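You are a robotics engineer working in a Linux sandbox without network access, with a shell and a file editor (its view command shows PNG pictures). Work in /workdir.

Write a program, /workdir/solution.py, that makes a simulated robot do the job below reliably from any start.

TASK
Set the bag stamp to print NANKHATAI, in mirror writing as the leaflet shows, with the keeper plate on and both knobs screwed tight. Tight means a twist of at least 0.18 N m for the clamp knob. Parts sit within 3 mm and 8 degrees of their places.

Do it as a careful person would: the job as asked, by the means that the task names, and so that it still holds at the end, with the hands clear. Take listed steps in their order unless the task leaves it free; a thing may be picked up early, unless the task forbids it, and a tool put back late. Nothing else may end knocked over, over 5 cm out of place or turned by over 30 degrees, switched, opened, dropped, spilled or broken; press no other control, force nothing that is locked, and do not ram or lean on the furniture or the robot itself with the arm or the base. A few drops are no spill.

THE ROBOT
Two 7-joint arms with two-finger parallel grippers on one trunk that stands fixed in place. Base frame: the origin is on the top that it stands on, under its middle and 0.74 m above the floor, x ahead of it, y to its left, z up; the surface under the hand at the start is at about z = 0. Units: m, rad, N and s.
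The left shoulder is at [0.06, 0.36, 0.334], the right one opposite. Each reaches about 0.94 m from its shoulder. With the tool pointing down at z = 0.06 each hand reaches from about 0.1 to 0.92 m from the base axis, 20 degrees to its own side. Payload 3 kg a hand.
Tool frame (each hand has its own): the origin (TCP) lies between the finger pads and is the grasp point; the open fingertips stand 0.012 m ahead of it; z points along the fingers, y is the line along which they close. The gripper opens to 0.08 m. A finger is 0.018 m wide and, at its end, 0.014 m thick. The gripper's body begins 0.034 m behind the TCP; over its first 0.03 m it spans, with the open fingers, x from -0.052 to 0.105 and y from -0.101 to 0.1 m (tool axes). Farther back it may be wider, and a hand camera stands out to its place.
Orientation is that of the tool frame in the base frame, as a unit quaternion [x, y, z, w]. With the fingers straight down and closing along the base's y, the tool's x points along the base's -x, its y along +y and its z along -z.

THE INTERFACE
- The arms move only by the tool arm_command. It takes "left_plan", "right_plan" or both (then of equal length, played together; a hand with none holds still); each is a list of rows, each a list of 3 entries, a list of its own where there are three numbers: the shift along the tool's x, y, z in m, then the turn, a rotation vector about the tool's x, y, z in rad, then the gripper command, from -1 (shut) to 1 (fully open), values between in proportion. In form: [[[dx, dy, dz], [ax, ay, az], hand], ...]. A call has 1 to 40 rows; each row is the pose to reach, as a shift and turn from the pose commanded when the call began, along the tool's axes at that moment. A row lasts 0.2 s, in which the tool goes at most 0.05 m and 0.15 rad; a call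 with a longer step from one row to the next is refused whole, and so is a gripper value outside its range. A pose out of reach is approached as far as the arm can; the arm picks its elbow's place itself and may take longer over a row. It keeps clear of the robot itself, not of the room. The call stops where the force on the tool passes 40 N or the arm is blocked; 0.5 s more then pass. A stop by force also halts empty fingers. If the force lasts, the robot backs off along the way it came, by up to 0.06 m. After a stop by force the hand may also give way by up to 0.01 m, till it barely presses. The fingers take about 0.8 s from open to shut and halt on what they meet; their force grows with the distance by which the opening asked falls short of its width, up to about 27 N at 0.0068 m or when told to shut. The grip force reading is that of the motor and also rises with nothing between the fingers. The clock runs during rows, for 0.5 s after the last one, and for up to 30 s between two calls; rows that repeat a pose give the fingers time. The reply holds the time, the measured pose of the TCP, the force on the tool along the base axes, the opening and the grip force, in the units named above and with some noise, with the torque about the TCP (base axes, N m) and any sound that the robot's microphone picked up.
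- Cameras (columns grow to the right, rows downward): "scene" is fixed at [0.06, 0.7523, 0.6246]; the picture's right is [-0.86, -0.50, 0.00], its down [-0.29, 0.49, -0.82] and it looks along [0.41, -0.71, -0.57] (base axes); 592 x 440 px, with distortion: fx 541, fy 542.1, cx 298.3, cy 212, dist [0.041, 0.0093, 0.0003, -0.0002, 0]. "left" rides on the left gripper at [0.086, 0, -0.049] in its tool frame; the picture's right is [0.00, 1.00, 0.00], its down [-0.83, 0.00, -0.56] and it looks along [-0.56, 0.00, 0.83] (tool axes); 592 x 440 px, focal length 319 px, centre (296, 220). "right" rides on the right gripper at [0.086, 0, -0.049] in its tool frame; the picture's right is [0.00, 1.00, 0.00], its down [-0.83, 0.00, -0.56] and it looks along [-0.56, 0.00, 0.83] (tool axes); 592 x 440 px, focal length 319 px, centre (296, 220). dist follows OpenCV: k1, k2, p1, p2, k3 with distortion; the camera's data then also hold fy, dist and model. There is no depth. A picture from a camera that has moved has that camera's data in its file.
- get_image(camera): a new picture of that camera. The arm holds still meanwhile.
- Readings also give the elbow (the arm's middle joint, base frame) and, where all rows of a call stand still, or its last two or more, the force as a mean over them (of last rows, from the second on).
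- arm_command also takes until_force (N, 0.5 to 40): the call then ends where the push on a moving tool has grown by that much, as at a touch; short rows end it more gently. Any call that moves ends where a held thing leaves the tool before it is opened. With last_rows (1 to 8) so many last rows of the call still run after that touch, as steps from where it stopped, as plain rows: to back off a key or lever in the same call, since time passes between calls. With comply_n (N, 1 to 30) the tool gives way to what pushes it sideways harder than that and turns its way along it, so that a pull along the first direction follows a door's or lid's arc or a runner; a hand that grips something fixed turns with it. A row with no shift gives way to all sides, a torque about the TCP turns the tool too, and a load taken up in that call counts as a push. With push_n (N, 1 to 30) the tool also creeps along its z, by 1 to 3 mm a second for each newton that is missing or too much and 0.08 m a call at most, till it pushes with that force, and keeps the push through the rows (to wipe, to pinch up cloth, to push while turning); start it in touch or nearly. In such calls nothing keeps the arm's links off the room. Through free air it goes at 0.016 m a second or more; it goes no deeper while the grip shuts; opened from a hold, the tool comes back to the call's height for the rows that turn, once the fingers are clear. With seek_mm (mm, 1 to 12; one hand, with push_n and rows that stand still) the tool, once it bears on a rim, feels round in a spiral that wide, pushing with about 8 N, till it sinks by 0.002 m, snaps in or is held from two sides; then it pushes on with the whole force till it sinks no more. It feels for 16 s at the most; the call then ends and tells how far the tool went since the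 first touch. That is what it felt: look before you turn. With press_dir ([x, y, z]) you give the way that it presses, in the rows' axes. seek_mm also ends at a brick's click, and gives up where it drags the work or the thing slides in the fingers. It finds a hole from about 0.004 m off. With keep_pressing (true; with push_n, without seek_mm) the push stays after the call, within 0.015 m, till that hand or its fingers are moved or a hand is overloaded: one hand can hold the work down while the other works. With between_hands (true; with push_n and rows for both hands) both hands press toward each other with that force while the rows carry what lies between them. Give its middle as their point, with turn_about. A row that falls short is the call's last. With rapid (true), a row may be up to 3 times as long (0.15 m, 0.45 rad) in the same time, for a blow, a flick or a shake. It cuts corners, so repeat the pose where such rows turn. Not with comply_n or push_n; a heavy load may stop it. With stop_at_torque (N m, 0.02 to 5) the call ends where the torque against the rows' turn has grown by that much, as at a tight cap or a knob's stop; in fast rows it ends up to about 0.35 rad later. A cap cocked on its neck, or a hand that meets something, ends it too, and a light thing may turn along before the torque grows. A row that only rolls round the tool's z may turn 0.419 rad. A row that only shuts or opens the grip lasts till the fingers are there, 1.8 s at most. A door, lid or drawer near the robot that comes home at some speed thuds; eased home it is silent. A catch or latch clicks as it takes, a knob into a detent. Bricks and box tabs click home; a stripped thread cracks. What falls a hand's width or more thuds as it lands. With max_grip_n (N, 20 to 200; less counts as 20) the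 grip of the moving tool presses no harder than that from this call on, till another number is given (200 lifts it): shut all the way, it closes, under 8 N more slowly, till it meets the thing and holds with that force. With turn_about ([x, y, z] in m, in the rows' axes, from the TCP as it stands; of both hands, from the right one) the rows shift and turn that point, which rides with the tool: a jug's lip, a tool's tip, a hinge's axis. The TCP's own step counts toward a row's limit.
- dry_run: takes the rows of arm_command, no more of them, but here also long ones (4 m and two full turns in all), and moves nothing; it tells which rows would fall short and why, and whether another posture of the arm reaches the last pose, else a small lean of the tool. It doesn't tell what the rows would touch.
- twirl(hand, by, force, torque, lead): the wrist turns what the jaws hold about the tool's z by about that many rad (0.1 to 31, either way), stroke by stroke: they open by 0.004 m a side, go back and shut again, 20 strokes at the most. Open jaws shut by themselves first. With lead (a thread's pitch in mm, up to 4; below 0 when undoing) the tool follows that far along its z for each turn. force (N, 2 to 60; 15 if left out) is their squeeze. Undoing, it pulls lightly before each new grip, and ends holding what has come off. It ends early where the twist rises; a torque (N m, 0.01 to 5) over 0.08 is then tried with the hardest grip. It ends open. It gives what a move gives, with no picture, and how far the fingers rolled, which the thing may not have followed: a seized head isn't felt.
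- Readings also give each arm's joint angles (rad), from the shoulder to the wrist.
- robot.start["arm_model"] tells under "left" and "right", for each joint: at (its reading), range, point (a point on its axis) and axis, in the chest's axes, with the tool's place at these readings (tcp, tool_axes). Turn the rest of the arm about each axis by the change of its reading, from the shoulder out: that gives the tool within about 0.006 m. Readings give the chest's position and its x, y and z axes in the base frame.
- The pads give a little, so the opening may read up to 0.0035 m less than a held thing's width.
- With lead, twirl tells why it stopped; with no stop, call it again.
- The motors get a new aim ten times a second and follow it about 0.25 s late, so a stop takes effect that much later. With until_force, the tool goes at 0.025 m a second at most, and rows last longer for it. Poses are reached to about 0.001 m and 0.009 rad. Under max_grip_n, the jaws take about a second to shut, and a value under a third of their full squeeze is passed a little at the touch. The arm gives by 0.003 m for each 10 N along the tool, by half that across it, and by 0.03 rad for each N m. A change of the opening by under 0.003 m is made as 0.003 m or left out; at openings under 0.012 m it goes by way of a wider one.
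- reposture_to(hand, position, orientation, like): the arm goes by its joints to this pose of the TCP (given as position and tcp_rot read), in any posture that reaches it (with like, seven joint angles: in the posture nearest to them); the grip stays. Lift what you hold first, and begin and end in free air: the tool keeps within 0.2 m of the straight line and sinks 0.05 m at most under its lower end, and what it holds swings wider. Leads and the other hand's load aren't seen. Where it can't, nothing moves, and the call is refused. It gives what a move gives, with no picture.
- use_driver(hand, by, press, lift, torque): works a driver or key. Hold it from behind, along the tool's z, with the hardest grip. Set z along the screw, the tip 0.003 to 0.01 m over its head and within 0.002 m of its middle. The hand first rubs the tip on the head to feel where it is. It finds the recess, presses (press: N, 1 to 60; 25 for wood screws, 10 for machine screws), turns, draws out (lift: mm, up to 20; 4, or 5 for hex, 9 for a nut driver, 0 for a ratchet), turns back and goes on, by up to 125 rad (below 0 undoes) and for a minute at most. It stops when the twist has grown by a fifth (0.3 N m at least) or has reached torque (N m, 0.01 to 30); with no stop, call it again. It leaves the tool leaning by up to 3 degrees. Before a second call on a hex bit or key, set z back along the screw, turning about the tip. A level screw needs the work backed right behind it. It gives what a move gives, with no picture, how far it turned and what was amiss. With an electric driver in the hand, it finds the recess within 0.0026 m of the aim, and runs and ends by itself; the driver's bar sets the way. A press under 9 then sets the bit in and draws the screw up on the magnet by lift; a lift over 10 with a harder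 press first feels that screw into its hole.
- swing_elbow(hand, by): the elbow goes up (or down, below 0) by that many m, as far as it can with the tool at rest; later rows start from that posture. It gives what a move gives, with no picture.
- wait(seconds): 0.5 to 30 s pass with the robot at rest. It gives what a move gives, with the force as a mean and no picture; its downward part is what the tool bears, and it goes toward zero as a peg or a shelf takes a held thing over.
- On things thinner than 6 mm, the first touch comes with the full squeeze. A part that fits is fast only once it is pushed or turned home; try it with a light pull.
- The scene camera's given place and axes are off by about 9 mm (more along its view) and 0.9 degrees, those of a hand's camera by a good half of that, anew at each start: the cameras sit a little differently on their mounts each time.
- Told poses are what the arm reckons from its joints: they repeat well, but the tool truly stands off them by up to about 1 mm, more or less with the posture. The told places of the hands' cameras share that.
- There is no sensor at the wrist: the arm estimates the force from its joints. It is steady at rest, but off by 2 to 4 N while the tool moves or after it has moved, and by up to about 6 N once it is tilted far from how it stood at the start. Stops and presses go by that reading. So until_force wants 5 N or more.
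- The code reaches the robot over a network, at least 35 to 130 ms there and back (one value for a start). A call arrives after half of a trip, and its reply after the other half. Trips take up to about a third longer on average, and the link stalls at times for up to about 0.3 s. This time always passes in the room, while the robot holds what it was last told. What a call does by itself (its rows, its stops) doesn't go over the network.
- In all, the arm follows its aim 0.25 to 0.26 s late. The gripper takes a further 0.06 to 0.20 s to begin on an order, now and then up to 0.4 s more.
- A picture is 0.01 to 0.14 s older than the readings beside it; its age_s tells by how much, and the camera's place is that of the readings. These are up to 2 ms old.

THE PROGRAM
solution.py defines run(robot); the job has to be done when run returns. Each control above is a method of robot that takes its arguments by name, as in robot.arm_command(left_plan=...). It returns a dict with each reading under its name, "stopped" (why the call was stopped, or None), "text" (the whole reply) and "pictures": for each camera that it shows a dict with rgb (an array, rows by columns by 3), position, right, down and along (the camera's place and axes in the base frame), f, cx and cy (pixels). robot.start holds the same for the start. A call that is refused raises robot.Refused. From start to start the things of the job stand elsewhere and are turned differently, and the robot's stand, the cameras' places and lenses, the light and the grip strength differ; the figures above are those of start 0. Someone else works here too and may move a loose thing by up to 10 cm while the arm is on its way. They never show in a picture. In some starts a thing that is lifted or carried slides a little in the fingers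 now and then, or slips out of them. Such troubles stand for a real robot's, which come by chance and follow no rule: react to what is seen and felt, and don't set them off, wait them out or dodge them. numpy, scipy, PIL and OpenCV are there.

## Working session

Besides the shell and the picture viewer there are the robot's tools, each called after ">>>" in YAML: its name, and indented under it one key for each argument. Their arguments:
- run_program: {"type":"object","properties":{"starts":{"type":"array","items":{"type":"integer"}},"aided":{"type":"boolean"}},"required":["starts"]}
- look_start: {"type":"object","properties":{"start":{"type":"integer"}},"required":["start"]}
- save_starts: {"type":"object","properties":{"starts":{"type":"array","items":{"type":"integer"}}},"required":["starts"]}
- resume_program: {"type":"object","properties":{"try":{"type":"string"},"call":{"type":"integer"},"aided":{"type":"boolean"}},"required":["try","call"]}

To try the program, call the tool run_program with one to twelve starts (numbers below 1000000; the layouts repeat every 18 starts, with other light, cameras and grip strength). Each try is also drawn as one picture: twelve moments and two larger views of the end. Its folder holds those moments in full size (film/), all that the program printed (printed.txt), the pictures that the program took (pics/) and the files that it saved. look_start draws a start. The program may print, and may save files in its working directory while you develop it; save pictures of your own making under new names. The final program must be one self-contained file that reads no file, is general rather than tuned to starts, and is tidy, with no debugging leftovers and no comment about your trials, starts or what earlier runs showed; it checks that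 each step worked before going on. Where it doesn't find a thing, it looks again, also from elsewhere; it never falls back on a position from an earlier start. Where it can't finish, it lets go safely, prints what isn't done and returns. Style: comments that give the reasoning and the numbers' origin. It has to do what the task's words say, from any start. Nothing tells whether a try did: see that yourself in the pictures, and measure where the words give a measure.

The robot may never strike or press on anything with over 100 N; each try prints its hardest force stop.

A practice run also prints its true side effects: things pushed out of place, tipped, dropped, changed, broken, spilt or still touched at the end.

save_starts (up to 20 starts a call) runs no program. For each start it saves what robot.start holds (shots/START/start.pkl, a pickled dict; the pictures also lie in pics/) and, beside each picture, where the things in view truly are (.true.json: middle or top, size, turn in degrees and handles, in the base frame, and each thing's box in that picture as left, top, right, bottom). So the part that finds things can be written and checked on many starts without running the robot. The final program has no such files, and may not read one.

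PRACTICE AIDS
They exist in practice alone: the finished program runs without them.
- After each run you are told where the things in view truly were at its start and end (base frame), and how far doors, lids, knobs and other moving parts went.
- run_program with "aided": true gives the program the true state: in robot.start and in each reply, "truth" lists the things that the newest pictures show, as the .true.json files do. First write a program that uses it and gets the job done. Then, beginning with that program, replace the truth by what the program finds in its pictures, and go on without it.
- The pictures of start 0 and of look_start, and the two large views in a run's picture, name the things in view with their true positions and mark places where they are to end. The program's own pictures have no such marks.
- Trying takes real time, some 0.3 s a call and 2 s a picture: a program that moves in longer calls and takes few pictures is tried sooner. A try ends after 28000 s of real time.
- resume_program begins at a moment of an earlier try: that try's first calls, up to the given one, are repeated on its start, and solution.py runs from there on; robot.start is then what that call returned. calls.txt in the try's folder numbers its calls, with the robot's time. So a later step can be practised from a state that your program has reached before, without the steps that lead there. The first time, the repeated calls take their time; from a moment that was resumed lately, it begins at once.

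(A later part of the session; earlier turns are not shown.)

```bash
cd /workdir; cat dev/p5_task.py
```

```text
# ----------------------------------------------------------------------------------------------
# The job
# ----------------------------------------------------------------------------------------------

TOUCH = 7           # N: a contact, as against the 2 to 4 N that the force reading is off in motion
TORQUE = 0.3        # N m: well over the 0.18 asked for, since the wrist only estimates it
THREAD = 0.006      # a knob meets the thread this far above its seat,
LEAD = 0.001        # and sinks by this much a turn
KNOB_GRIP = 0.014   # the TCP's height over that seat: the fingertips then clear the plate by 2 mm
SPARES = "LE"
ALL_ROUND = np.arange(0, 360, 30) * DEG


@dataclass(eq=False)
class Place:
    """Where a part goes, in the holder's frame.

    `jam` is how far above its seat a part may stop and still have gone in; a part that sits on top
    of the dividers, the letters or the stud stops at least 2 mm higher.
    """
    name: str
    shape: Shape
    seats: list
    jam: float

    def takes(self, thing):
        return thing.shape is self.shape and (thing.upright or self.shape is PLATE)

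    def holds(self, off):
        """Whether a part that is this pose off a seat is in it."""
        points = self.shape.corners * ([0, 0, 1] if self.shape is KNOB else 1)
        misses = carry(off, points) - points
        return norm(misses[:, :2]).max() < 0.003 and np.abs(misses[:, 2]).max() < self.jam


def places():
    both_ways = lambda T: [T, T @ HALF_TURN]
    letters = [Place(f"letter {k + 1} ({letter})", BLOCKS[letter],
                     both_ways(pocket(k))[:1 + (letter in SAME_UPSIDE_DOWN)], 0.006)
               for k, letter in enumerate(WORD)]
    plate = Place("the keeper plate", PLATE, both_ways(shift(z=HOLDER_TOP * MM)), 0.011)
    knobs = [Place(f"knob {k + 1}", KNOB, [shift(x * MM, 0, (HOLDER_TOP + PLATE_TOP) * MM + THREAD)], 0.003)
             for k, x in enumerate((STUD_X, -STUD_X))]
    return letters + [plate] + knobs


def viewpoint(point, distance, yaw, tilt):
    """The tool pose from which the hand camera looks at the point, this far off the vertical."""
    R = spin(2, yaw) @ DOWN @ spin(1, CAMERA_LEAN - tilt)
    return shift(*(np.array(point) - carry(R @ MOUNT, [0, 0, distance]))) @ R


class Job:
    def __init__(self, robot):
        self.robot, self.scene = robot, Scene()
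        self.planner = Planner(self.scene)
        self.left, self.right = (Arm(robot, name, self.scene) for name in ("left", "right"))
        self.left.other, self.right.other = self.right, self.left
        self.cameras = {"left": Camera(), "right": Camera()}
        self.arm = self.left        # the one at work; the other waits aside
        self.carried = None         # the thing in its hand,
        self.held = None            # and that thing's pose in tool axes
        self.missed = []            # points where something was lost sight of
        self.places, self.tight = places(), []

    # Arms

    def arms_for(self, point):
        return (self.left, self.right) if point[1] > -0.04 else (self.right, self.left)

    def park(self, arm):
        side = np.sign(arm.chain.shoulder[1])
        aside = shift(0.34, 0.52 * side, 0.42) @ spin(2, 0.5 * side) @ DOWN
        if apart(arm.T, aside)[0] > 0.01:
            arm.go([aside])

    def use(self, arm):
        self.arm = arm.other
        self.park(arm.other)
        self.arm = arm

    def lower(self, P):
        """Comes down to the pose P or to a touch. Returns how far above P the tool has stopped."""
        arm = self.arm
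        above = lambda: arm.T[2, 3] - P[2, 3]
        # The arm stops a quarter of a second late, so the last 20 mm go at 10 mm a second.
        stopped = above() > 0.024 and arm.move(lifted(P, 0.02), step=0.005, until_force=TOUCH)
        stopped = stopped or arm.move(P, step=0.002, until_force=TOUCH)
        log("lower", stopped, "above %.1f" % (above() / MM), arm.force)  # DEBUG
        return above()

    def rise(self):
        """Lifts the hand straight up till it and its load are clear of everything on the table."""
        arm = self.arm
        low = (PALM + fingers(arm.width) + arm.load).at(arm.T).corners[..., 2].min()
        if low < HOVER:
            # Slowly at first, so that what the fingers brush isn't dragged along.
            start = arm.aim
            arm.glide(*[lifted(start, by) for by in (0.003, 0.008, 0.016, max(HOVER + 0.005 - low, 0.03))])

    # Looking

    def picture(self):
        # The arm takes about a second after a move to settle within 0.1 mm.
        self.arm.command("wait", seconds=0.5)
        name = self.arm.name
        return View(self.robot.get_image(camera=name)["pictures"][name], self.cameras[name],
                    fingers(self.arm.width))

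    def look(self, arm, point, distance, tilt, yaws=ALL_ROUND):
        """A list with a view of the point, from the one of these sides that suits the arm best; an
        empty list if it can take none of them."""
        self.use(arm)
        obstacles, screens = self.scene.obstacles(), self.scene.screens() + STAND
        options = []
        for yaw in yaws:
            P = viewpoint(point, distance, yaw, tilt * DEG)
            hand = (PALM + fingers(arm.opening) + arm.load).at(P)
            if (hand.gaps(obstacles + CLUTTER).min() > 0.015
                    and not screens.hide((P @ MOUNT)[:3, 3], np.array([point]) + [0, 0, 0.02])[0]):
                options.append((arm.effort([P], obstacles), P))
        for cost, P in sorted(options, key=lambda option: option[0])[:2]:
            try:
                if cost < np.inf:
                    arm.go([P])
                    return [self.picture()]
            except Trouble as trouble:
                print(trouble)
        return []

    def look_twice(self, point, distance, tilts=(8, 36)):
        """Two views of the point from different sides, by whichever arm can take them."""
        views = []
        for arm in (self.arm,) if self.carried else self.arms_for(point):
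            for tilt in (*tilts, 22, 45):
                sights = [(view.eye - point) / norm(view.eye - point) for view in views]
                yaws = [yaw for yaw in ALL_ROUND
                        if all(-(viewpoint(point, 1, yaw, tilt * DEG) @ MOUNT)[:3, 2] @ sight < np.cos(33 * DEG)
                               for sight in sights)]
                views += self.look(arm, point, distance, tilt, yaws)
                if len(views) == 2:
                    return views
        return views

    def overview(self, x=0.36, distance=0.335):
        """Views that cover the whole width of the table from high up."""
        sweep = ((self.left, 0.42), (self.left, 0.18), (self.right, -0.02), (self.right, -0.22), (self.right, -0.42))
        return [view for arm, y in sweep for view in self.look(arm, (x, y, 0), distance, 10, [0])]

    def survey(self):
        """Finds the holder, calibrates the cameras on it, and then finds everything else."""
        scene = self.scene
        for arm in (self.left, self.right):
            arm.glide(shift(z=max(0.38 - arm.T[2, 3], 0)) @ arm.aim, step=0.045)
        views = []
        for x in (0.36, 0.42, 0.3):
            views += self.overview(x)
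            scene.holder, scene.leaflet = find_oblong(views, HOLDER, "grey", 133, 26, HOLDER_TOP), find_leaflet(views)
            if scene.holder is not None and scene.leaflet is not None:
                break
        else:
            raise Trouble("the holder or the leaflet is nowhere to be seen")
        # The holder is alike at both ends. As in the leaflet, the letters' tops point away.
        if scene.holder[0, 1] < 0:
            scene.holder = scene.holder @ HALF_TURN
        for arm in (self.right, self.left):
            self.calibrate(arm, [view for view in views if view.camera is self.cameras[arm.name]])
        scene.map_large_things(views)
        scene.discover(views)

    def calibrate(self, arm, far_views):
        """Views aimed beside the holder's middle tell the camera's roll from the holder's turn."""
        camera = self.cameras[arm.name]
        sides = ((0, 5, 0.2, 0, 0.04), (45, 34, 0.22, -0.04, 0), (90, 30, 0.19, 0.05, 0),
                 (180, 15, 0.2, 0, -0.03), (225, 20, 0.2, 0.04, 0), (270, 10, 0.17, -0.06, 0))
        for _ in range(3):
            T = self.scene.holder
            views = [view for yaw, tilt, distance, x, y in sides for view in self.look(
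                arm, carry(T, [x, y, 0.017]), distance, tilt, yaw_of(T) + np.array([yaw, yaw + 15]) * DEG)]
            if len(views) > 3:
                T, share = calibrate(camera, views + far_views, T)
                log("calibrated", arm.name, len(views), share, (inv(MOUNT) @ camera.mount)[:3, 3] / MM, rotvec(inv(MOUNT) @ camera.mount) / DEG, T[:2, 3] / MM, yaw_of(T) / DEG)  # DEBUG
                if share > 0.75:
                    self.scene.holder = T
                    return
            # The holder may have been moved since the first views.
            camera.mount, far_views = MOUNT, []
            self.find_holder()
        raise Trouble(f"the {arm.name} camera's pictures of the holder don't agree")

    def find_holder(self):
        """Looks for the holder afresh, round where it was."""
        scene = self.scene
        views = self.look_twice(carry(scene.holder, [0, 0, 0.017]), 0.32, (8, 28))
        if any(place.shape is PLATE for place in scene.fitted):
            T = find_plate(views)
        else:
            T = find_oblong(views, HOLDER, "grey", 133, 26, HOLDER_TOP)
        if T is None:
            raise Trouble("the holder is not to be seen")
        turn = wrap(2 * (yaw_of(T) - yaw_of(scene.holder))) / 2
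        scene.holder = fit_level(views, HOLDER, flat(*T[:2, 3], 0, yaw_of(scene.holder) + turn), [8, 4, 2])[0]

    def find_plate(self):
        scene = self.scene
        others = scene.round_plate()
        T = find_plate(self.look_twice(scene.plate.middle, 0.3, (8, 30)), others) if scene.plate else None
        T = find_plate(self.overview(), others) if T is None else T
        if T is None:
            raise Trouble("the plate is not to be seen")
        scene.plate = Thing(PLATE, T, sure=True)
        if scene.plate_home is None:
            scene.plate_home = T

    def inspect(self, thing):
        """Looks closely at a thing, and with it at the doubtful ones round it."""
        scene = self.scene
        near = [other.middle for other in scene.doubtful() if norm(other.middle - thing.middle) < 0.08]
        point, looks = thing.middle if thing.looks else np.mean(near + [thing.middle], 0), thing.looks
        thing.sure = False
        scene.update(self.look_twice(point, (0.19, 0.15, 0.22)[looks % 3], ((8, 36), (30, 30), (20, 40))[looks % 3]))
        for other in scene.loose:
            if norm(other.middle - thing.middle) < 0.015:
                other.looks = looks + 1

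    def search(self, wide):
        """Looks for missing things: round where they were lost, or else all over the table."""
        scene = self.scene
        while self.missed and not scene.complete():
            point = self.missed.pop()
            scene.update(self.look_twice(np.r_[point[:2], 0.01], 0.27))
        self.missed = []
        for x, y in itertools.product((0.28, 0.48), np.arange(0.5, -0.6, -0.2) if wide else []):
            if not scene.complete():
                scene.update(self.look(self.arms_for((x, y))[0], (x, y, 0.01), 0.27, 15))

    # Handling

    def take(self, plan):
        """Picks the thing up, after a last look from just above it."""
        arm, thing, scene = plan.arm, plan.thing, self.scene
        log("take", thing, thing.middle, plan)  # DEBUG
        self.use(arm)
        arm.grip(plan.opening)
        P = thing.T @ plan.grasp
        self.planner.failed.append((arm, P))
        arm.go([lifted(P, HOVER), P])
        if not self.check_lying(thing, self.picture()):
            raise Trouble(f"the {thing} isn't where it was")
        P = thing.T @ plan.grasp
        if self.planner.room(thing, [P, lifted(P, 0.02)], plan.opening).max() == np.inf:
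            raise Trouble(f"there is no room to take the {thing} that way")
        arm.glide(lifted(P, 0.045))
        thing.sure = False
        if self.lower(P) > 0.002:
            raise Trouble(f"the hand met something over the {thing}")
        # The pads give, so the width reads up to 3.5 mm short.
        if not -0.0035 < arm.grip(0) - plan.width < 0.002:
            arm.grip(plan.opening)
            raise Trouble(f"the fingers didn't shut on the {thing} as they should")
        self.planner.failed.pop()
        scene.remove(thing)
        self.carried, self.width = thing, plan.width
        self.hold(inv(plan.grasp))
        self.rise()

    def hold(self, held):
        self.held, self.arm.load = held, self.carried.shape.solid.at(held)

    def check_load(self, view):
        """Measures how the thing sits in the hand."""
        if self.arm.width < self.width - 0.004:
            raise Trouble(f"the {self.carried} has slipped out of the hand")
        held, share, hits = fit_held(view, self.carried.shape, self.held)
        log("held", self.carried, round(share, 2), hits, (held - self.held)[:3, 3] / MM, rotvec(held @ inv(self.held)) / DEG)  # DEBUG
        if share > 0.5 and hits > 10:
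            self.hold(held)
        return share > 0.5 and hits > 10

    def release(self, T, play):
        """Lets go of the thing, which should then lie at T, and returns a view of it."""
        arm, thing = self.arm, self.carried
        arm.grip(arm.width + play)
        self.carried, arm.load = None, NOTHING
        thing.T, thing.level = T, lowest(T, thing.shape.corners)
        thing.leans, thing.sure, thing.looks = False, False, 0
        self.scene.add(thing)
        self.rise()
        return self.picture()

    def check_lying(self, thing, view):
        thing.sure = self.scene.still_there(thing, view)
        if not thing.sure:
            self.missed.append(thing.middle)
        return thing.sure

    def put_down(self):
        """Sets the carried thing down on a free place, upright if the grasp allows."""
        arm, thing = self.arm, self.carried
        for _ in range(4):
            self.check_load(self.picture())
            found = self.planner.spot(arm, thing, self.held)
            if found is None:
                raise Trouble(f"there is no place to set the {thing} down")
            P, level = found
            log("put down", thing, P[:3, 3], "tilt", np.arcsin(P[2, 0]) / DEG)  # DEBUG
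            self.planner.failed.append((arm, P))
            arm.go([lifted(P, HOVER), P])
            self.planner.failed.pop()
            before = self.held
            self.check_load(self.picture())
            if apart(before, self.held)[1] < 3 * DEG:
                break
        P = shift(z=level - lowest(P @ self.held, thing.shape.corners)) @ P
        self.lower(lifted(P, -0.0015))
        self.check_lying(thing, self.release(settled(thing.shape, arm.T @ self.held, level), PLAY))

    def check_holder(self, view):
        """Refits the holder in a close view; tells whether it is still there."""
        scene = self.scene
        others = sum((thing.solid for thing in scene.loose), self.arm.load.grown(0.001).at(view.tool))
        T, share, hits = fit_holder(view, scene.stamp(), scene.holder, others)
        log("holder", round(share, 2), hits, (inv(scene.holder) @ T)[:3, 3] / MM, (yaw_of(T) - yaw_of(scene.holder)) / DEG)  # DEBUG
        if share > 0.55 and hits > 40:
            scene.holder = T
        return share > 0.55 and hits > 40

    def press_in(self, P):
        """Lowers the carried part to the tool pose P. Returns how far above that it has stopped.

        The arm is too stiff to slide down a chamfer, so where the part stops on a rim, the hand
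        feels round for the hole; the plate may stop twice, on the letters and on the studs.
        """
        arm = self.arm
        above, before = self.lower(lifted(P, -0.001)) - 0.001, np.inf
        while 0.0025 < above < min(before - 0.0015, 0.025):
            arm.move(arm.aim, rest=2, push_n=8, seek_mm=4, press_dir=(-arm.aim[2, :3]).tolist())
            arm.aim, before, above = arm.T, above, arm.T[2, 3] - P[2, 3]
            log("seek", (inv(P) @ arm.T)[:3, 3] / MM)  # DEBUG
        return above

    def insert(self, place):
        """Brings the carried part over its place, measures both, and lowers it in."""
        arm, thing, scene = self.arm, self.carried, self.scene
        for _ in range(3):
            seats = self.seats(arm, place)
            k = self.planner.seat(arm, thing, seats, self.held)
            if k is None:
                break
            seat = inv(scene.holder) @ seats[k]
            goal = lambda: scene.holder @ seat @ inv(self.held)
            arm.go([lifted(goal(), HOVER), goal()])
            view = self.picture()
            if not self.check_load(view):
                break
            if not self.check_holder(view):
                self.find_holder()
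                continue
            P = goal()
            arm.glide(lifted(P, HOVER), lifted(P, 0.04))
            if self.press_in(P) < place.jam:
                # Feeling for the hole may have dragged the holder along.
                scene.holder = shift(*(arm.T - P)[:2, 3]) @ scene.holder
                view = self.release(scene.holder @ seat, 0.008)
                self.check_holder(view)
                thing.T = scene.holder @ seat
                return self.check_lying(thing, view)
            print(f"{place.name} did not go in")
            self.rise()
        raise Trouble(f"{place.name} won't go in with this grasp")

    def seats(self, arm, place):
        """The poses in which the part may be set in. A knob goes on where its strokes begin."""
        seats = [self.scene.holder @ seat for seat in place.seats]
        if place.shape is not KNOB:
            return seats
        found = self.planner.strokes(arm, self.carried, seats[0][:3, 3] + [0, 0, KNOB_GRIP - THREAD])
        if found is None:
            raise Trouble(f"the {arm.name} hand has no room to turn {place.name}")
        turn = yaw_of(found[0]) - yaw_of(inv(self.held))
        return [flat(*seats[0][:3, 3], turn)]

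    def shift_aside(self, things):
        """Stands up or moves the one of these things that is easiest to take; False if none can be."""
        for choice in (0, 1):
            plans = [self.planner.grasp(self.arms_for(thing.middle)[choice], thing) for thing in things]
            if any(plans):
                self.take(min(filter(None, plans), key=lambda plan: plan.cost))
                self.put_down()
                return True
        return False

    # Steps

    def recover(self):
        """Frees the hand after trouble, and sets down what it may still hold."""
        arm = self.arm
        if self.carried and arm.command("wait", seconds=0.5) and arm.width < self.width - 0.004:
            print(f"the {self.carried} was lost on the way")
            if self.carried.shape is PLATE:
                T = arm.T @ self.held
                self.scene.plate = Thing(PLATE, flat(*T[:2, 3], 0.02, yaw_of(T)))
            else:
                self.missed.append(arm.T[:3, 3])
            self.carried, arm.load = None, NOTHING
        self.rise()
        if self.carried:
            self.put_down()

    def advance(self, place):
        """Makes one move toward getting a part into this place."""
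        scene = self.scene
        self.search(wide=False)
        doubtful = scene.doubtful()
        if doubtful:
            return self.inspect(min(doubtful, key=lambda thing: norm(thing.middle - self.arm.T[:3, 3])))
        if place.shape is PLATE and not (scene.plate and scene.plate.sure):
            return self.find_plate()
        if scene.note_fitted(place):
            return None
        movable = [thing for thing in scene.loose if not (thing.letter and thing.letter in SPARES)]
        if self.shift_aside([thing for thing in scene.loose if scene.on_holder(thing)]):
            return None
        ready = [thing for thing in scene.loose + [scene.plate] if thing and place.takes(thing)]
        seats = [] if place.shape is KNOB else [scene.holder @ seat for seat in place.seats]
        for choice in (0, 1):
            plans = [self.planner.grasp(self.arms_for(thing.middle)[choice], thing, seats) for thing in ready]
            if any(plans):
                self.take(min(filter(None, plans), key=lambda plan: plan.cost))
                self.insert(place)
                return scene.note_fitted(place)
        # A part that stands too close to others is moved; one that lies is stood up and then read.
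        wanted = ready or [thing for thing in movable if thing.shape.cue == place.shape.cue and not thing.upright]
        neighbours = [thing for thing in movable
                      if any(0 < norm(thing.middle - other.middle) < 0.09 for other in wanted)]
        if self.shift_aside(wanted) or self.shift_aside(neighbours):
            return None
        for thing in scene.loose:
            thing.sure, thing.looks = False, min(thing.looks, 2)
        self.search(wide=True)
        raise Trouble(f"nothing can be taken for {place.name}")

    def persist(self, step, done, aim):
        """Repeats a step till the aim is reached; after trouble it frees the hand and goes on."""
        troubles = 0
        for _ in range(100):
            try:
                self.recover()
                if done():
                    return
                step()
            except Trouble as trouble:
                print(trouble)
                troubles += 1
                if troubles > 12:
                    break
        raise Trouble(f"could not {aim}")

    def fit(self, place):
        self.persist(lambda: self.advance(place), lambda: place in self.scene.fitted, f"fit {place.name}")

    def measure_knob(self, knob, views):
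        """Notes how high a knob stands on its stud; returns its pose as these views show it."""
        scene = self.scene
        T, share, hits = fit_level(views, KNOB, scene.holder @ knob.T, [8, 5, 3, 2, 2], scene.things(knob),
                                   (0.0015, 0.0015, 0.004, 1e-4))
        log("knob", round(share, 2), hits, (inv(scene.holder) @ T)[:3, 3] / MM)  # DEBUG
        if share < 0.5:
            raise Trouble("a knob is not to be seen on its stud")
        knob.T = shift(*knob.T[:2, 3], T[2, 3])
        return T

    def screw(self, place):
        """Turns a knob down, stroke by stroke, till the twist rises; then looks whether it is home."""
        scene = self.scene
        knob, seat = scene.fitted[place], place.seats[0][:3, 3] - [0, 0, THREAD]
        for arm in self.arm, self.arm.other:
            self.use(arm)
            found = self.planner.strokes(arm, knob, carry(scene.holder, seat + [0, 0, KNOB_GRIP]))
            if found:
                break
        else:
            raise Trouble(f"no hand has room to turn {place.name}")
        P, stroke = found
        arm.grip(KNOB_OPENING)
        arm.go([lifted(P, HOVER), P, P @ spin(2, stroke)])
        view = self.picture()
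        if not self.check_holder(view):
            return self.find_holder()
        P[:2, 3] = self.measure_knob(knob, [view])[:2, 3]
        arm.glide(lifted(P, 0.045))
        if self.lower(P) > 0.003:
            raise Trouble(f"the hand met something over {place.name}")
        tight = False
        for _ in range(int(2 * np.pi * (THREAD / LEAD + 2) / stroke)):
            tight = arm.twirl(stroke, TORQUE, LEAD)
            if tight:
                break
            arm.opening = KNOB_OPENING
            arm.glide(arm.aim @ spin(2, -rotvec(inv(P) @ arm.aim)[2]), P, turn=0.4)
        self.rise()
        views = [self.picture()]
        self.check_holder(views[0])
        self.measure_knob(knob, views)
        if tight and knob.T[2, 3] < seat[2] + 0.0015:
            self.tight.append(place)
        else:
            raise Trouble(f"{place.name} is not home yet")

    def tighten(self, place):
        self.persist(lambda: self.screw(place), lambda: place in self.tight, f"tighten {place.name}")

    def work(self):
        self.survey()
        for place in self.places:
            self.fit(place)
            log(place.name, "is on")  # DEBUG
            if place.shape is KNOB:
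                self.tighten(place)

    def finish(self):
        """Lets go, takes the hands clear and tells what is not done."""
        for step in (self.recover, lambda: self.park(self.arm)):
            try:
                step()
            except Trouble as trouble:
                print(trouble)
        missing = [f"{place.name} is not {'tight' if place in self.scene.fitted else 'on'}"
                   for place in self.places
                   if place not in (self.tight if place.shape is KNOB else self.scene.fitted)]
        print("Not done: " + "; ".join(missing) if missing else f"The stamp is set to print {WORD}.")


def run(robot):
    job = Job(robot)
    try:
        job.work()
    except Trouble as trouble:
        print(trouble)
    job.finish()
```

```bash
cd /workdir; sed -n 225,262p dev/p1_motion.py; cat dev/p3_scene.py
```

```text
            out.append(out[-1] @ pose(link, rot(2 - k % 2, u[..., k])))
        return np.array(out)

    def tool(self, q):
        return self.frames(q)[7]

    def balls(self, q):
        """Middles and radii of the balls round the links, then of those round the hand."""
        F = self.frames(np.reshape(q, (-1, 7)))
        joint = np.r_[BALLS[:, 0].astype(int), [7] * len(HAND_BALLS)]
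        ball = np.vstack([BALLS[:, 1:] * MM, HAND_BALLS]) * [1, self.sign[0], 1, 1]
        middles = np.einsum("bnij,bj->nbi", F[joint, :, :3, :3], ball[:, :3])
        return middles + F[joint, :, :3, 3].swapaxes(0, 1), ball[:, 3]

    def solve(self, T, count=150):
        """All postures that reach T: the last joint is stepped through, the rest follow from it."""
        u7 = np.linspace(self.low[6], self.high[6], count) * self.sign[6]
        R6 = T[:3, :3] @ rot(2, -u7)
        wrist = T[:3, 3] - R6 @ WRIST - self.shoulder
        bend = np.arctan2(UPPER_ARM[0], UPPER_ARM[2]) - np.arctan2(FOREARM[0], FOREARM[2])
        a, b = norm(UPPER_ARM), norm(FOREARM)
        out = []
        with np.errstate(invalid="ignore", divide="ignore"):
            u4 = bend + np.arccos((norm(wrist) ** 2 - a * a - b * b) / (2 * a * b))
            seen4 = rot(1, -u4) @ UPPER_ARM + FOREARM       # the wrist in the forearm's axes
            seen6 = np.einsum("nji,nj->ni", R6, wrist)      # and in those of the sixth link
            first = np.arcsin(-seen6[:, 1] / seen4[:, 0])
            for u5 in (first, wrap(np.pi - first)):
                u6 = (np.arctan2(seen4[:, 0] * np.cos(u5), seen4[:, 2])
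                      - np.arctan2(seen6[:, 0], seen6[:, 2]))
                R3 = R6 @ rot(1, -u6) @ rot(2, -u5) @ rot(1, -u4)
                for s in (1, -1):
                    out.append(np.stack([np.arctan2(s * R3[:, 1, 2], s * R3[:, 0, 2]),
                                         s * np.arccos(R3[:, 2, 2]),
                                         np.arctan2(s * R3[:, 2, 1], -s * R3[:, 2, 0]),
                                         u4, u5, wrap(u6), u7], 1))
            q = np.vstack(out) * self.sign
            return q[self.slack(q) > 0.04]


# ----------------------------------------------------------------------------------------------
# What is known of the table
# ----------------------------------------------------------------------------------------------

STAND = Boxes.mm((-200, 110, -90, 90, 0, 400),              # clamped to the table between the arms
                 (-60, 135, 290, 430, 0, 200), (-60, 135, -430, -290, 0, 200))      # and their feet
UNSEEN = Boxes.mm((120, 760, -680, 700, 0, 65), (430, 760, -450, 360, 0, 170),
                  (500, 760, -450, 360, 0, 275))            # all that may be there before looking
CLOSE = 0.28        # within this distance a letter's stroke is three pixels wide or more


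@dataclass(eq=False)
class Thing:
    """A part of the stamp: its pose and the level that it touches.

    It is `sure` once its height and tilt are known, which takes views from two directions.
    """
    shape: Shape
    T: np.ndarray
    level: float = 0.0
    leans: bool = False
    sure: bool = False
    letter: str = ""
    looks: int = 0      # close looks at it that have left doubt

    @property
    def solid(self):
        return self.shape.solid.at(self.T)

    @property
    def middle(self):
        return self.shape.middle(self.T)

    @property
    def is_block(self):
        return self.shape.cue == "cream"

    @property
    def upright(self):
        return self.T[2, 2] > np.cos(8 * DEG)

    def __str__(self):
        name = {"cream": "block " + self.letter, "dark": "knob", "brass": "plate"}[self.shape.cue]
        return name.strip()


def pocket(k):
    """The k-th letter's place in the holder. A stamp is set from right to left."""
    return shift((len(WORD) // 2 - k) * PITCH * MM, 0, POCKET_FLOOR * MM)


def two_directions(views, point):
    """Whether two of the views see the point from close by, and 20 degrees or more apart."""
    sights = np.array([view.eye - point for view in views]).reshape(-1, 3)
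    sights = (sights / norm(sights)[:, None])[norm(sights) < CLOSE]
    return (sights @ sights.T).min(initial=1) < np.cos(20 * DEG)


def weigh(views, shape, T):
    """How far the colours bear a small shape out: in mm^2 a view, and as a share of its area."""
    patches = [Patch(view, shape.middle(T), shape.cue, 26, 2) for view in views]
    total, area = sum(patch.evidence(shape, T) for patch in patches)
    return float(total / 4 / len(views)), float(total / area)


class Scene:
    def __init__(self):
        self.holder = self.leaflet = self.mat = self.board = self.plate_home = None     # poses
        self.cloth = NOTHING
        self.plate = None       # while it lies about
        self.loose = []         # blocks and knobs that lie about
        self.fitted = {}        # what has been put on the holder, by place, in the holder's frame

    @property
    def blocks(self):
        return [thing for thing in self.loose if thing.is_block]

    @property
    def knobs(self):
        return [thing for thing in self.loose if not thing.is_block]

    def complete(self):
        """Whether all parts are accounted for: the word's letters, two spare ones and two knobs."""
        return len(self.loose) + sum(place.shape is not PLATE for place in self.fitted) >= len(WORD) + 4

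    def doubtful(self):
        """The things whose pose or letter wants a closer look, and hasn't had three."""
        return [thing for thing in self.loose if thing.looks < 3
                and (not thing.sure or thing.is_block and thing.upright and not thing.letter)]

    def add(self, thing):
        if thing.shape is PLATE:
            self.plate = thing
        else:
            self.loose.append(thing)

    def remove(self, thing):
        if thing is self.plate:
            self.plate = None
        else:
            self.loose.remove(thing)

    def on_holder(self, thing):
        """Whether the thing is on the holder, or so near that it would be in the fingers' way."""
        return thing.solid.gaps(HOLDER.solid.at(self.holder)).min() < 0.015

    def note_fitted(self, place):
        """Counts a part as fitted if it has been seen sitting in this place."""
        for thing, seat in itertools.product(self.loose + [self.plate], place.seats):
            if thing and thing.sure and thing.shape is place.shape and place.holds(inv(self.holder @ seat) @ thing.T):
                self.remove(thing)
                thing.T, self.fitted[place] = seat, thing
                return True
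        return False

    def stamp(self):
        """The holder's shape with the edges of the letters and the plate that are on it."""
        edges, solid = POCKETS.edges, HOLLOW
        for thing in self.fitted.values():
            edges += thing.shape.edges[thing.shape.edges.cue != ""].at(thing.T)
            solid += thing.solid
        return Shape(edges, solid)

    def walls(self):
        """The table stands in a corner. The wall ahead may be anywhere behind the leaflet's stand."""
        ahead = 650 if self.leaflet is None else self.leaflet[0, 3] / MM + 190
        return Boxes.mm((ahead, 900, -1500, 1500, 0, 1500), (-500, 900, -800, -680, 0, 1500))

    def supports(self, holder=HOLDER.solid):
        """The large things that something may lie on or lean against."""
        known = ((MAT.solid, self.mat), (BOARD.solid, self.board), (RESTS, self.plate_home), (holder, self.holder))
        return sum((solid.at(T) for solid, T in known if T is not None), NOTHING)

    def screens(self):
        """The things with red on them that are no part of the job."""
        return self.cloth + (NOTHING if self.leaflet is None else LEAFLET.solid.at(self.leaflet))

    def upright_things(self):
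        return self.screens() + self.walls() + STAND

    def parts_on(self, but=None):
        """What has been put on the holder."""
        return sum((thing.solid.at(self.holder) for thing in self.fitted.values() if thing is not but), NOTHING)

    def things(self, but=None):
        return sum((thing.solid for thing in self.loose + [self.plate] if thing not in (but, None)),
                   self.parts_on(but))

    def round_plate(self):
        """What hides the plate's edges. Letters in its window spoil those next to them as well."""
        return self.things(but=self.plate).grown(0.003)

    def fixtures(self):
        return TABLE + self.upright_things() + self.supports() + (UNSEEN if self.leaflet is None else NOTHING)

    def obstacles(self, but=None):
        return self.fixtures() + self.things(but)

    def bearers(self, holder=HOLDER.solid):
        """All that is broad enough to bear a block or a knob."""
        boxes = self.supports(holder) + self.parts_on() + (self.plate.solid if self.plate else NOTHING)
        return boxes[boxes.half[:, :2].min(1) > 0.004]

    def levels(self, point):
        """The heights of the table and of what could bear a thing within its length of the point."""
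        boxes = self.bearers(HOLLOW)
        near = norm(np.maximum(np.abs(boxes.local(point)) - boxes.half, 0)[:, :2]) < 0.025
        return sorted({0.0, *np.round(boxes.T[:, 2, 3] + boxes.half[:, 2], 3)[near].tolist()})

    def is_possible(self, shape, T, level, leans):
        """A thing can't cut into another, float beside one, or lean on nothing."""
        solid = shape.solid.at(shift(z=0.002) @ T)
        under = np.r_[shape.middle(T)[:2], level - 0.002]
        borne = level == 0 or self.bearers().distance(under) < 0.004
        propped = solid.gaps(self.supports() + self.things()).min() < 0.005
        return solid.gaps(self.bearers(HOLLOW)).min() > -0.003 and borne and (propped or not leans)

    def has_room_for(self, thing, margin=0.002):
        """Whether a thing that was seen is another than the known ones."""
        return (self.things().distance(thing.middle) > margin
                and thing.solid.gaps(self.parts_on()).min() > -0.002)

    # Large things

    def map_large_things(self, views):
        """Places the boards, the plate, the leaflet and the cloth, as far as the views show them."""
        def find(shape, cue, *size):
            T = find_oblong(views, shape, cue, *size)
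            return None if T is None else fit_level(views, shape, T, [8, 4, 2])[0]

        self.mat, self.board = find(MAT, "grey", 110, 110, 8), find(BOARD, "green", 140, 85, 8)
        self.leaflet = fit_level(views, LEAFLET, self.leaflet, [14, 8, 4, 2])[0]
        T = find_plate(views)
        if T is not None:
            self.plate, self.plate_home = Thing(PLATE, T), T
        # The checked cloth is the patch that is not wood round the place where red is dense.
        known = (self.supports() + self.upright_things()).distance(raised(GRID.reshape(-1, 2), 0.01))
        free = known.reshape(GRID.shape[:2]) > 0.012
        dense = blur(np.float32(free & (table_map(views, "red", 0.02) > 0)), 0.02 / CELL) > 0.15
        near = ndimage.distance_transform_edt(~dense) < 0.09 / CELL
        other = ndimage.binary_opening(table_map(views, "wood", 0.02) < 0, iterations=2)
        cloth = ndimage.binary_propagation(dense & other, mask=other & near & free)
        for row in range(0, len(cloth), 4):
            xy = GRID[row:row + 4][cloth[row:row + 4]] / MM
            if len(xy):
                self.cloth += Boxes.mm((*np.c_[xy.min(0) - 2, xy.max(0) + 2].ravel(), 0, 35))

    # Blocks and knobs

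    def blobs(self, view, cue):
        """Pixels in the middle of patches of that colour that have about the size of the sought."""
        if cue == "red":
            _, _, stats, px = cv2.connectedComponentsWithStats(np.uint8(view.maps[cue] > 127))
            px, size, least, most = px[1:], np.sqrt(stats[1:, cv2.CC_STAT_AREA]), 0.0012, 0.03
        else:
            patch = np.uint8(blur(view.maps[cue], 1.5) > 127)
            patch = cv2.morphologyEx(patch, cv2.MORPH_CLOSE, np.ones((7, 7) if cue == "dark" else 1))
            radius = blur(cv2.distanceTransform(patch, cv2.DIST_L2, 5), 1)
            peaks = (radius == ndimage.maximum_filter(radius, 31)) & (radius > 4)
            px, size, least, most = np.argwhere(peaks)[:, ::-1] * 1.0, radius[peaks], 0.0055, 0.018
        points = view.on_plane(px, 0.02)
        size, distance = size * view.depth(points) / view.f, norm(points - view.eye)
        screens = self.upright_things().grown(0.008)
        if cue == "dark" and self.mat is not None:
            screens += MAT.solid.at(shift(z=0.016) @ self.mat)
        keep = (view.shows(points, screens, margin=8) & (size > least) & (size < most)
                & (distance < 0.45) & (view.eye[2] - 0.02 > 0.5 * distance))
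        return list(zip(px[keep], points[keep]))

    def explains(self, view, px):
        """Whether a known thing covers this pixel."""
        return self.things().grown(0.002).hide(view.eye, view.on_plane(px[None], 0))[0]

    def identify(self, view, px, sought, views):
        """The thing at a blob, in the pose that suits the views best; None if there is none."""
        point, shape = view.on_plane(px, 0.02), KNOB if sought is KNOB else BLANK
        others = self.things() + self.screens()
        near = [v for v in views if v is not view and v.shows(point[None], others, 20)[0]
                and v.steepness(point) > 0.5]
        views = [view] + sorted(near, key=lambda v: norm(v.eye - point))[:3]
        levels = self.levels(point)
        # One view can leave a tilt ambiguous, so the guesses come from two.
        guesses = [(view, *guess) for guess in guess_poses(view, px, sought, levels[0])[:5]]
        point = carry(guesses[0][1], sought.mark)
        for v in views[1:2]:
            guesses += [(v, *guess) for guess in guess_poses(v, v.project(point), sought, levels[0])[:3]]
        found = []
        for (v, start, leans), level in itertools.product(guesses, levels):
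            mark = carry(start, sought.mark)
            start = shift(*v.on_plane(v.project(mark), mark[2] + level - levels[0]) - mark) @ start
            T = fit_lying([v], shape, start, level, leans, [4, 2], others)[0]
            T, share, hits = fit_lying(views, shape, T, level, leans, [5, 3, 2, 2], others)
            colour, part = weigh(views, sought, T)
            # An edge point found counts as much as 8 mm^2 of colour, one missed against it; the
            # rarer and the impossible poses have to be better by a margin.
            score = colour + 8 * hits * (2 - 1 / max(share, 0.1)) / len(views)
            score -= 60 * leans + 250 * (not self.is_possible(shape, T, level, leans))
            found.append((score, part, share, Thing(shape, T, level, leans)))
        score, part, share, thing = max(found, key=lambda entry: entry[0])
        thing.dbg = [(round(f[0]), round(f[1], 2), round(f[2], 2), round(np.arccos(f[3].T[2, 2].clip(-1, 1)) / DEG), f[3].level) for f in sorted(found, key=lambda e: -e[0])[:3]]  # DEBUG
        self.last = thing  # DEBUG
        # Pictures disagree a little, so the edges of the best pose are checked in each on its own.
        _, shares, hits = zip(*[fit_lying([v], shape, thing.T, thing.level, False, [3, 2], others)
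                                for v in views])
        share = np.average(shares, weights=np.add(hits, 1))
        thing.dbg.insert(0, (round(score), round(part, 2), round(float(share), 2), max(hits)))  # DEBUG
        if part < 0.25 or share < 0.58 or max(hits) < 25:
            return None
        thing.sure = two_directions(views, thing.middle)
        self.read(thing, views)
        return thing

    def read(self, thing, views):
        """Names a standing block's letter if the views leave no doubt."""
        views = [view for view in views
                 if view.steepness(thing.middle) > 0.6 and norm(view.eye - thing.middle) < CLOSE]
        if thing.is_block and thing.upright and views and not thing.letter:
            letter, T, match, lead = read_letter(views, thing.T)
            if match > 0.7 and lead > 0.07:
                thing.letter, thing.shape, thing.T = letter, BLOCKS[letter], T

    def discover(self, views):
        """Adds the blocks and knobs that the views show and that are not known yet."""
        for cue, sought in SOUGHT.items():
            blobs = [(norm(point - view.eye) / view.steepness(point) ** 2, view, px)
                     for view in views for px, point in self.blobs(view, cue)]
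            for _, view, px in sorted(blobs, key=lambda blob: blob[0]):
                if not self.complete() and not self.explains(view, px):
                    thing = self.identify(view, px, sought, views)
                    if thing and self.has_room_for(thing):
                        self.loose.append(thing)
                    else: self.rejected.append((cue, view.on_plane(px, .02), self.last.dbg[0]))  # DEBUG

    def confirm(self, thing, view):
        """Whether the view shows the thing where it is known to lie; if so it refines the pose."""
        others = self.things(thing) + self.screens()
        T, share, hits = fit_lying([view], thing.shape, thing.T, thing.level, False, [5, 3, 2], others)
        self.checks.append((str(thing), round(share, 2), hits, round(weigh([view], thing.shape, T)[1], 2), round(apart(T, thing.T)[0] / MM, 1)))  # DEBUG
        # Colour is the weaker witness: a block's top looks grey in the sun, and its sides like wood.
        if share < 0.5 or hits < 15 or share + weigh([view], thing.shape, T)[1] / 2 < 0.6:
            return False
        thing.T = T
        self.read(thing, [view])
        return True

    def still_there(self, thing, view):
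        """Brings all that the view shows up to date; tells whether this thing is where it was."""
        if thing.shape is PLATE:
            T, share, hits = fit_level([view], PLATE, thing.T, [10, 6, 3, 2], self.round_plate())
            self.checks.append((str(thing), round(share, 2), hits, round(apart(T, thing.T)[0] / MM, 1)))  # DEBUG
            thing.sure = share > 0.55 and hits > 40
            thing.T = T if thing.sure else thing.T
            self.update([view])
            return thing.sure
        there = self.confirm(thing, view)
        self.update([view], but=thing if there else None)
        thing.sure &= there
        return there

    def update(self, views, but=None):
        """Checks the loose things that the views show well, and looks for new ones.

        A thing that is not confirmed stays on the list, unsure, till its place is seen empty or
        something is found there afresh.
        """
        doubted = []
        for thing in self.loose:
            corners, others = carry(thing.T, thing.shape.corners), self.things(thing) + self.screens()
            clear = [view for view in views if view.shows(corners, others).mean() > 0.7
                     and view.steepness(thing.middle) > 0.4 and norm(view.eye - thing.middle) < 0.36]
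            if not clear or thing is but:
                continue
            view = min(clear, key=lambda view: norm(view.eye - thing.middle))
            second_look = not thing.sure and two_directions(clear, thing.middle)
            if second_look or not self.confirm(thing, view):
                doubted.append((thing, weigh(clear, thing.shape, thing.T)[1] < -0.5))
        for thing, _ in doubted:
            self.loose.remove(thing)
        self.discover(views)
        for thing, gone in doubted:
            if not gone and self.has_room_for(thing, 0.008):
                thing.sure = False
                self.loose.append(thing)
Scene.rejected = []; Scene.checks = []  # DEBUG
```

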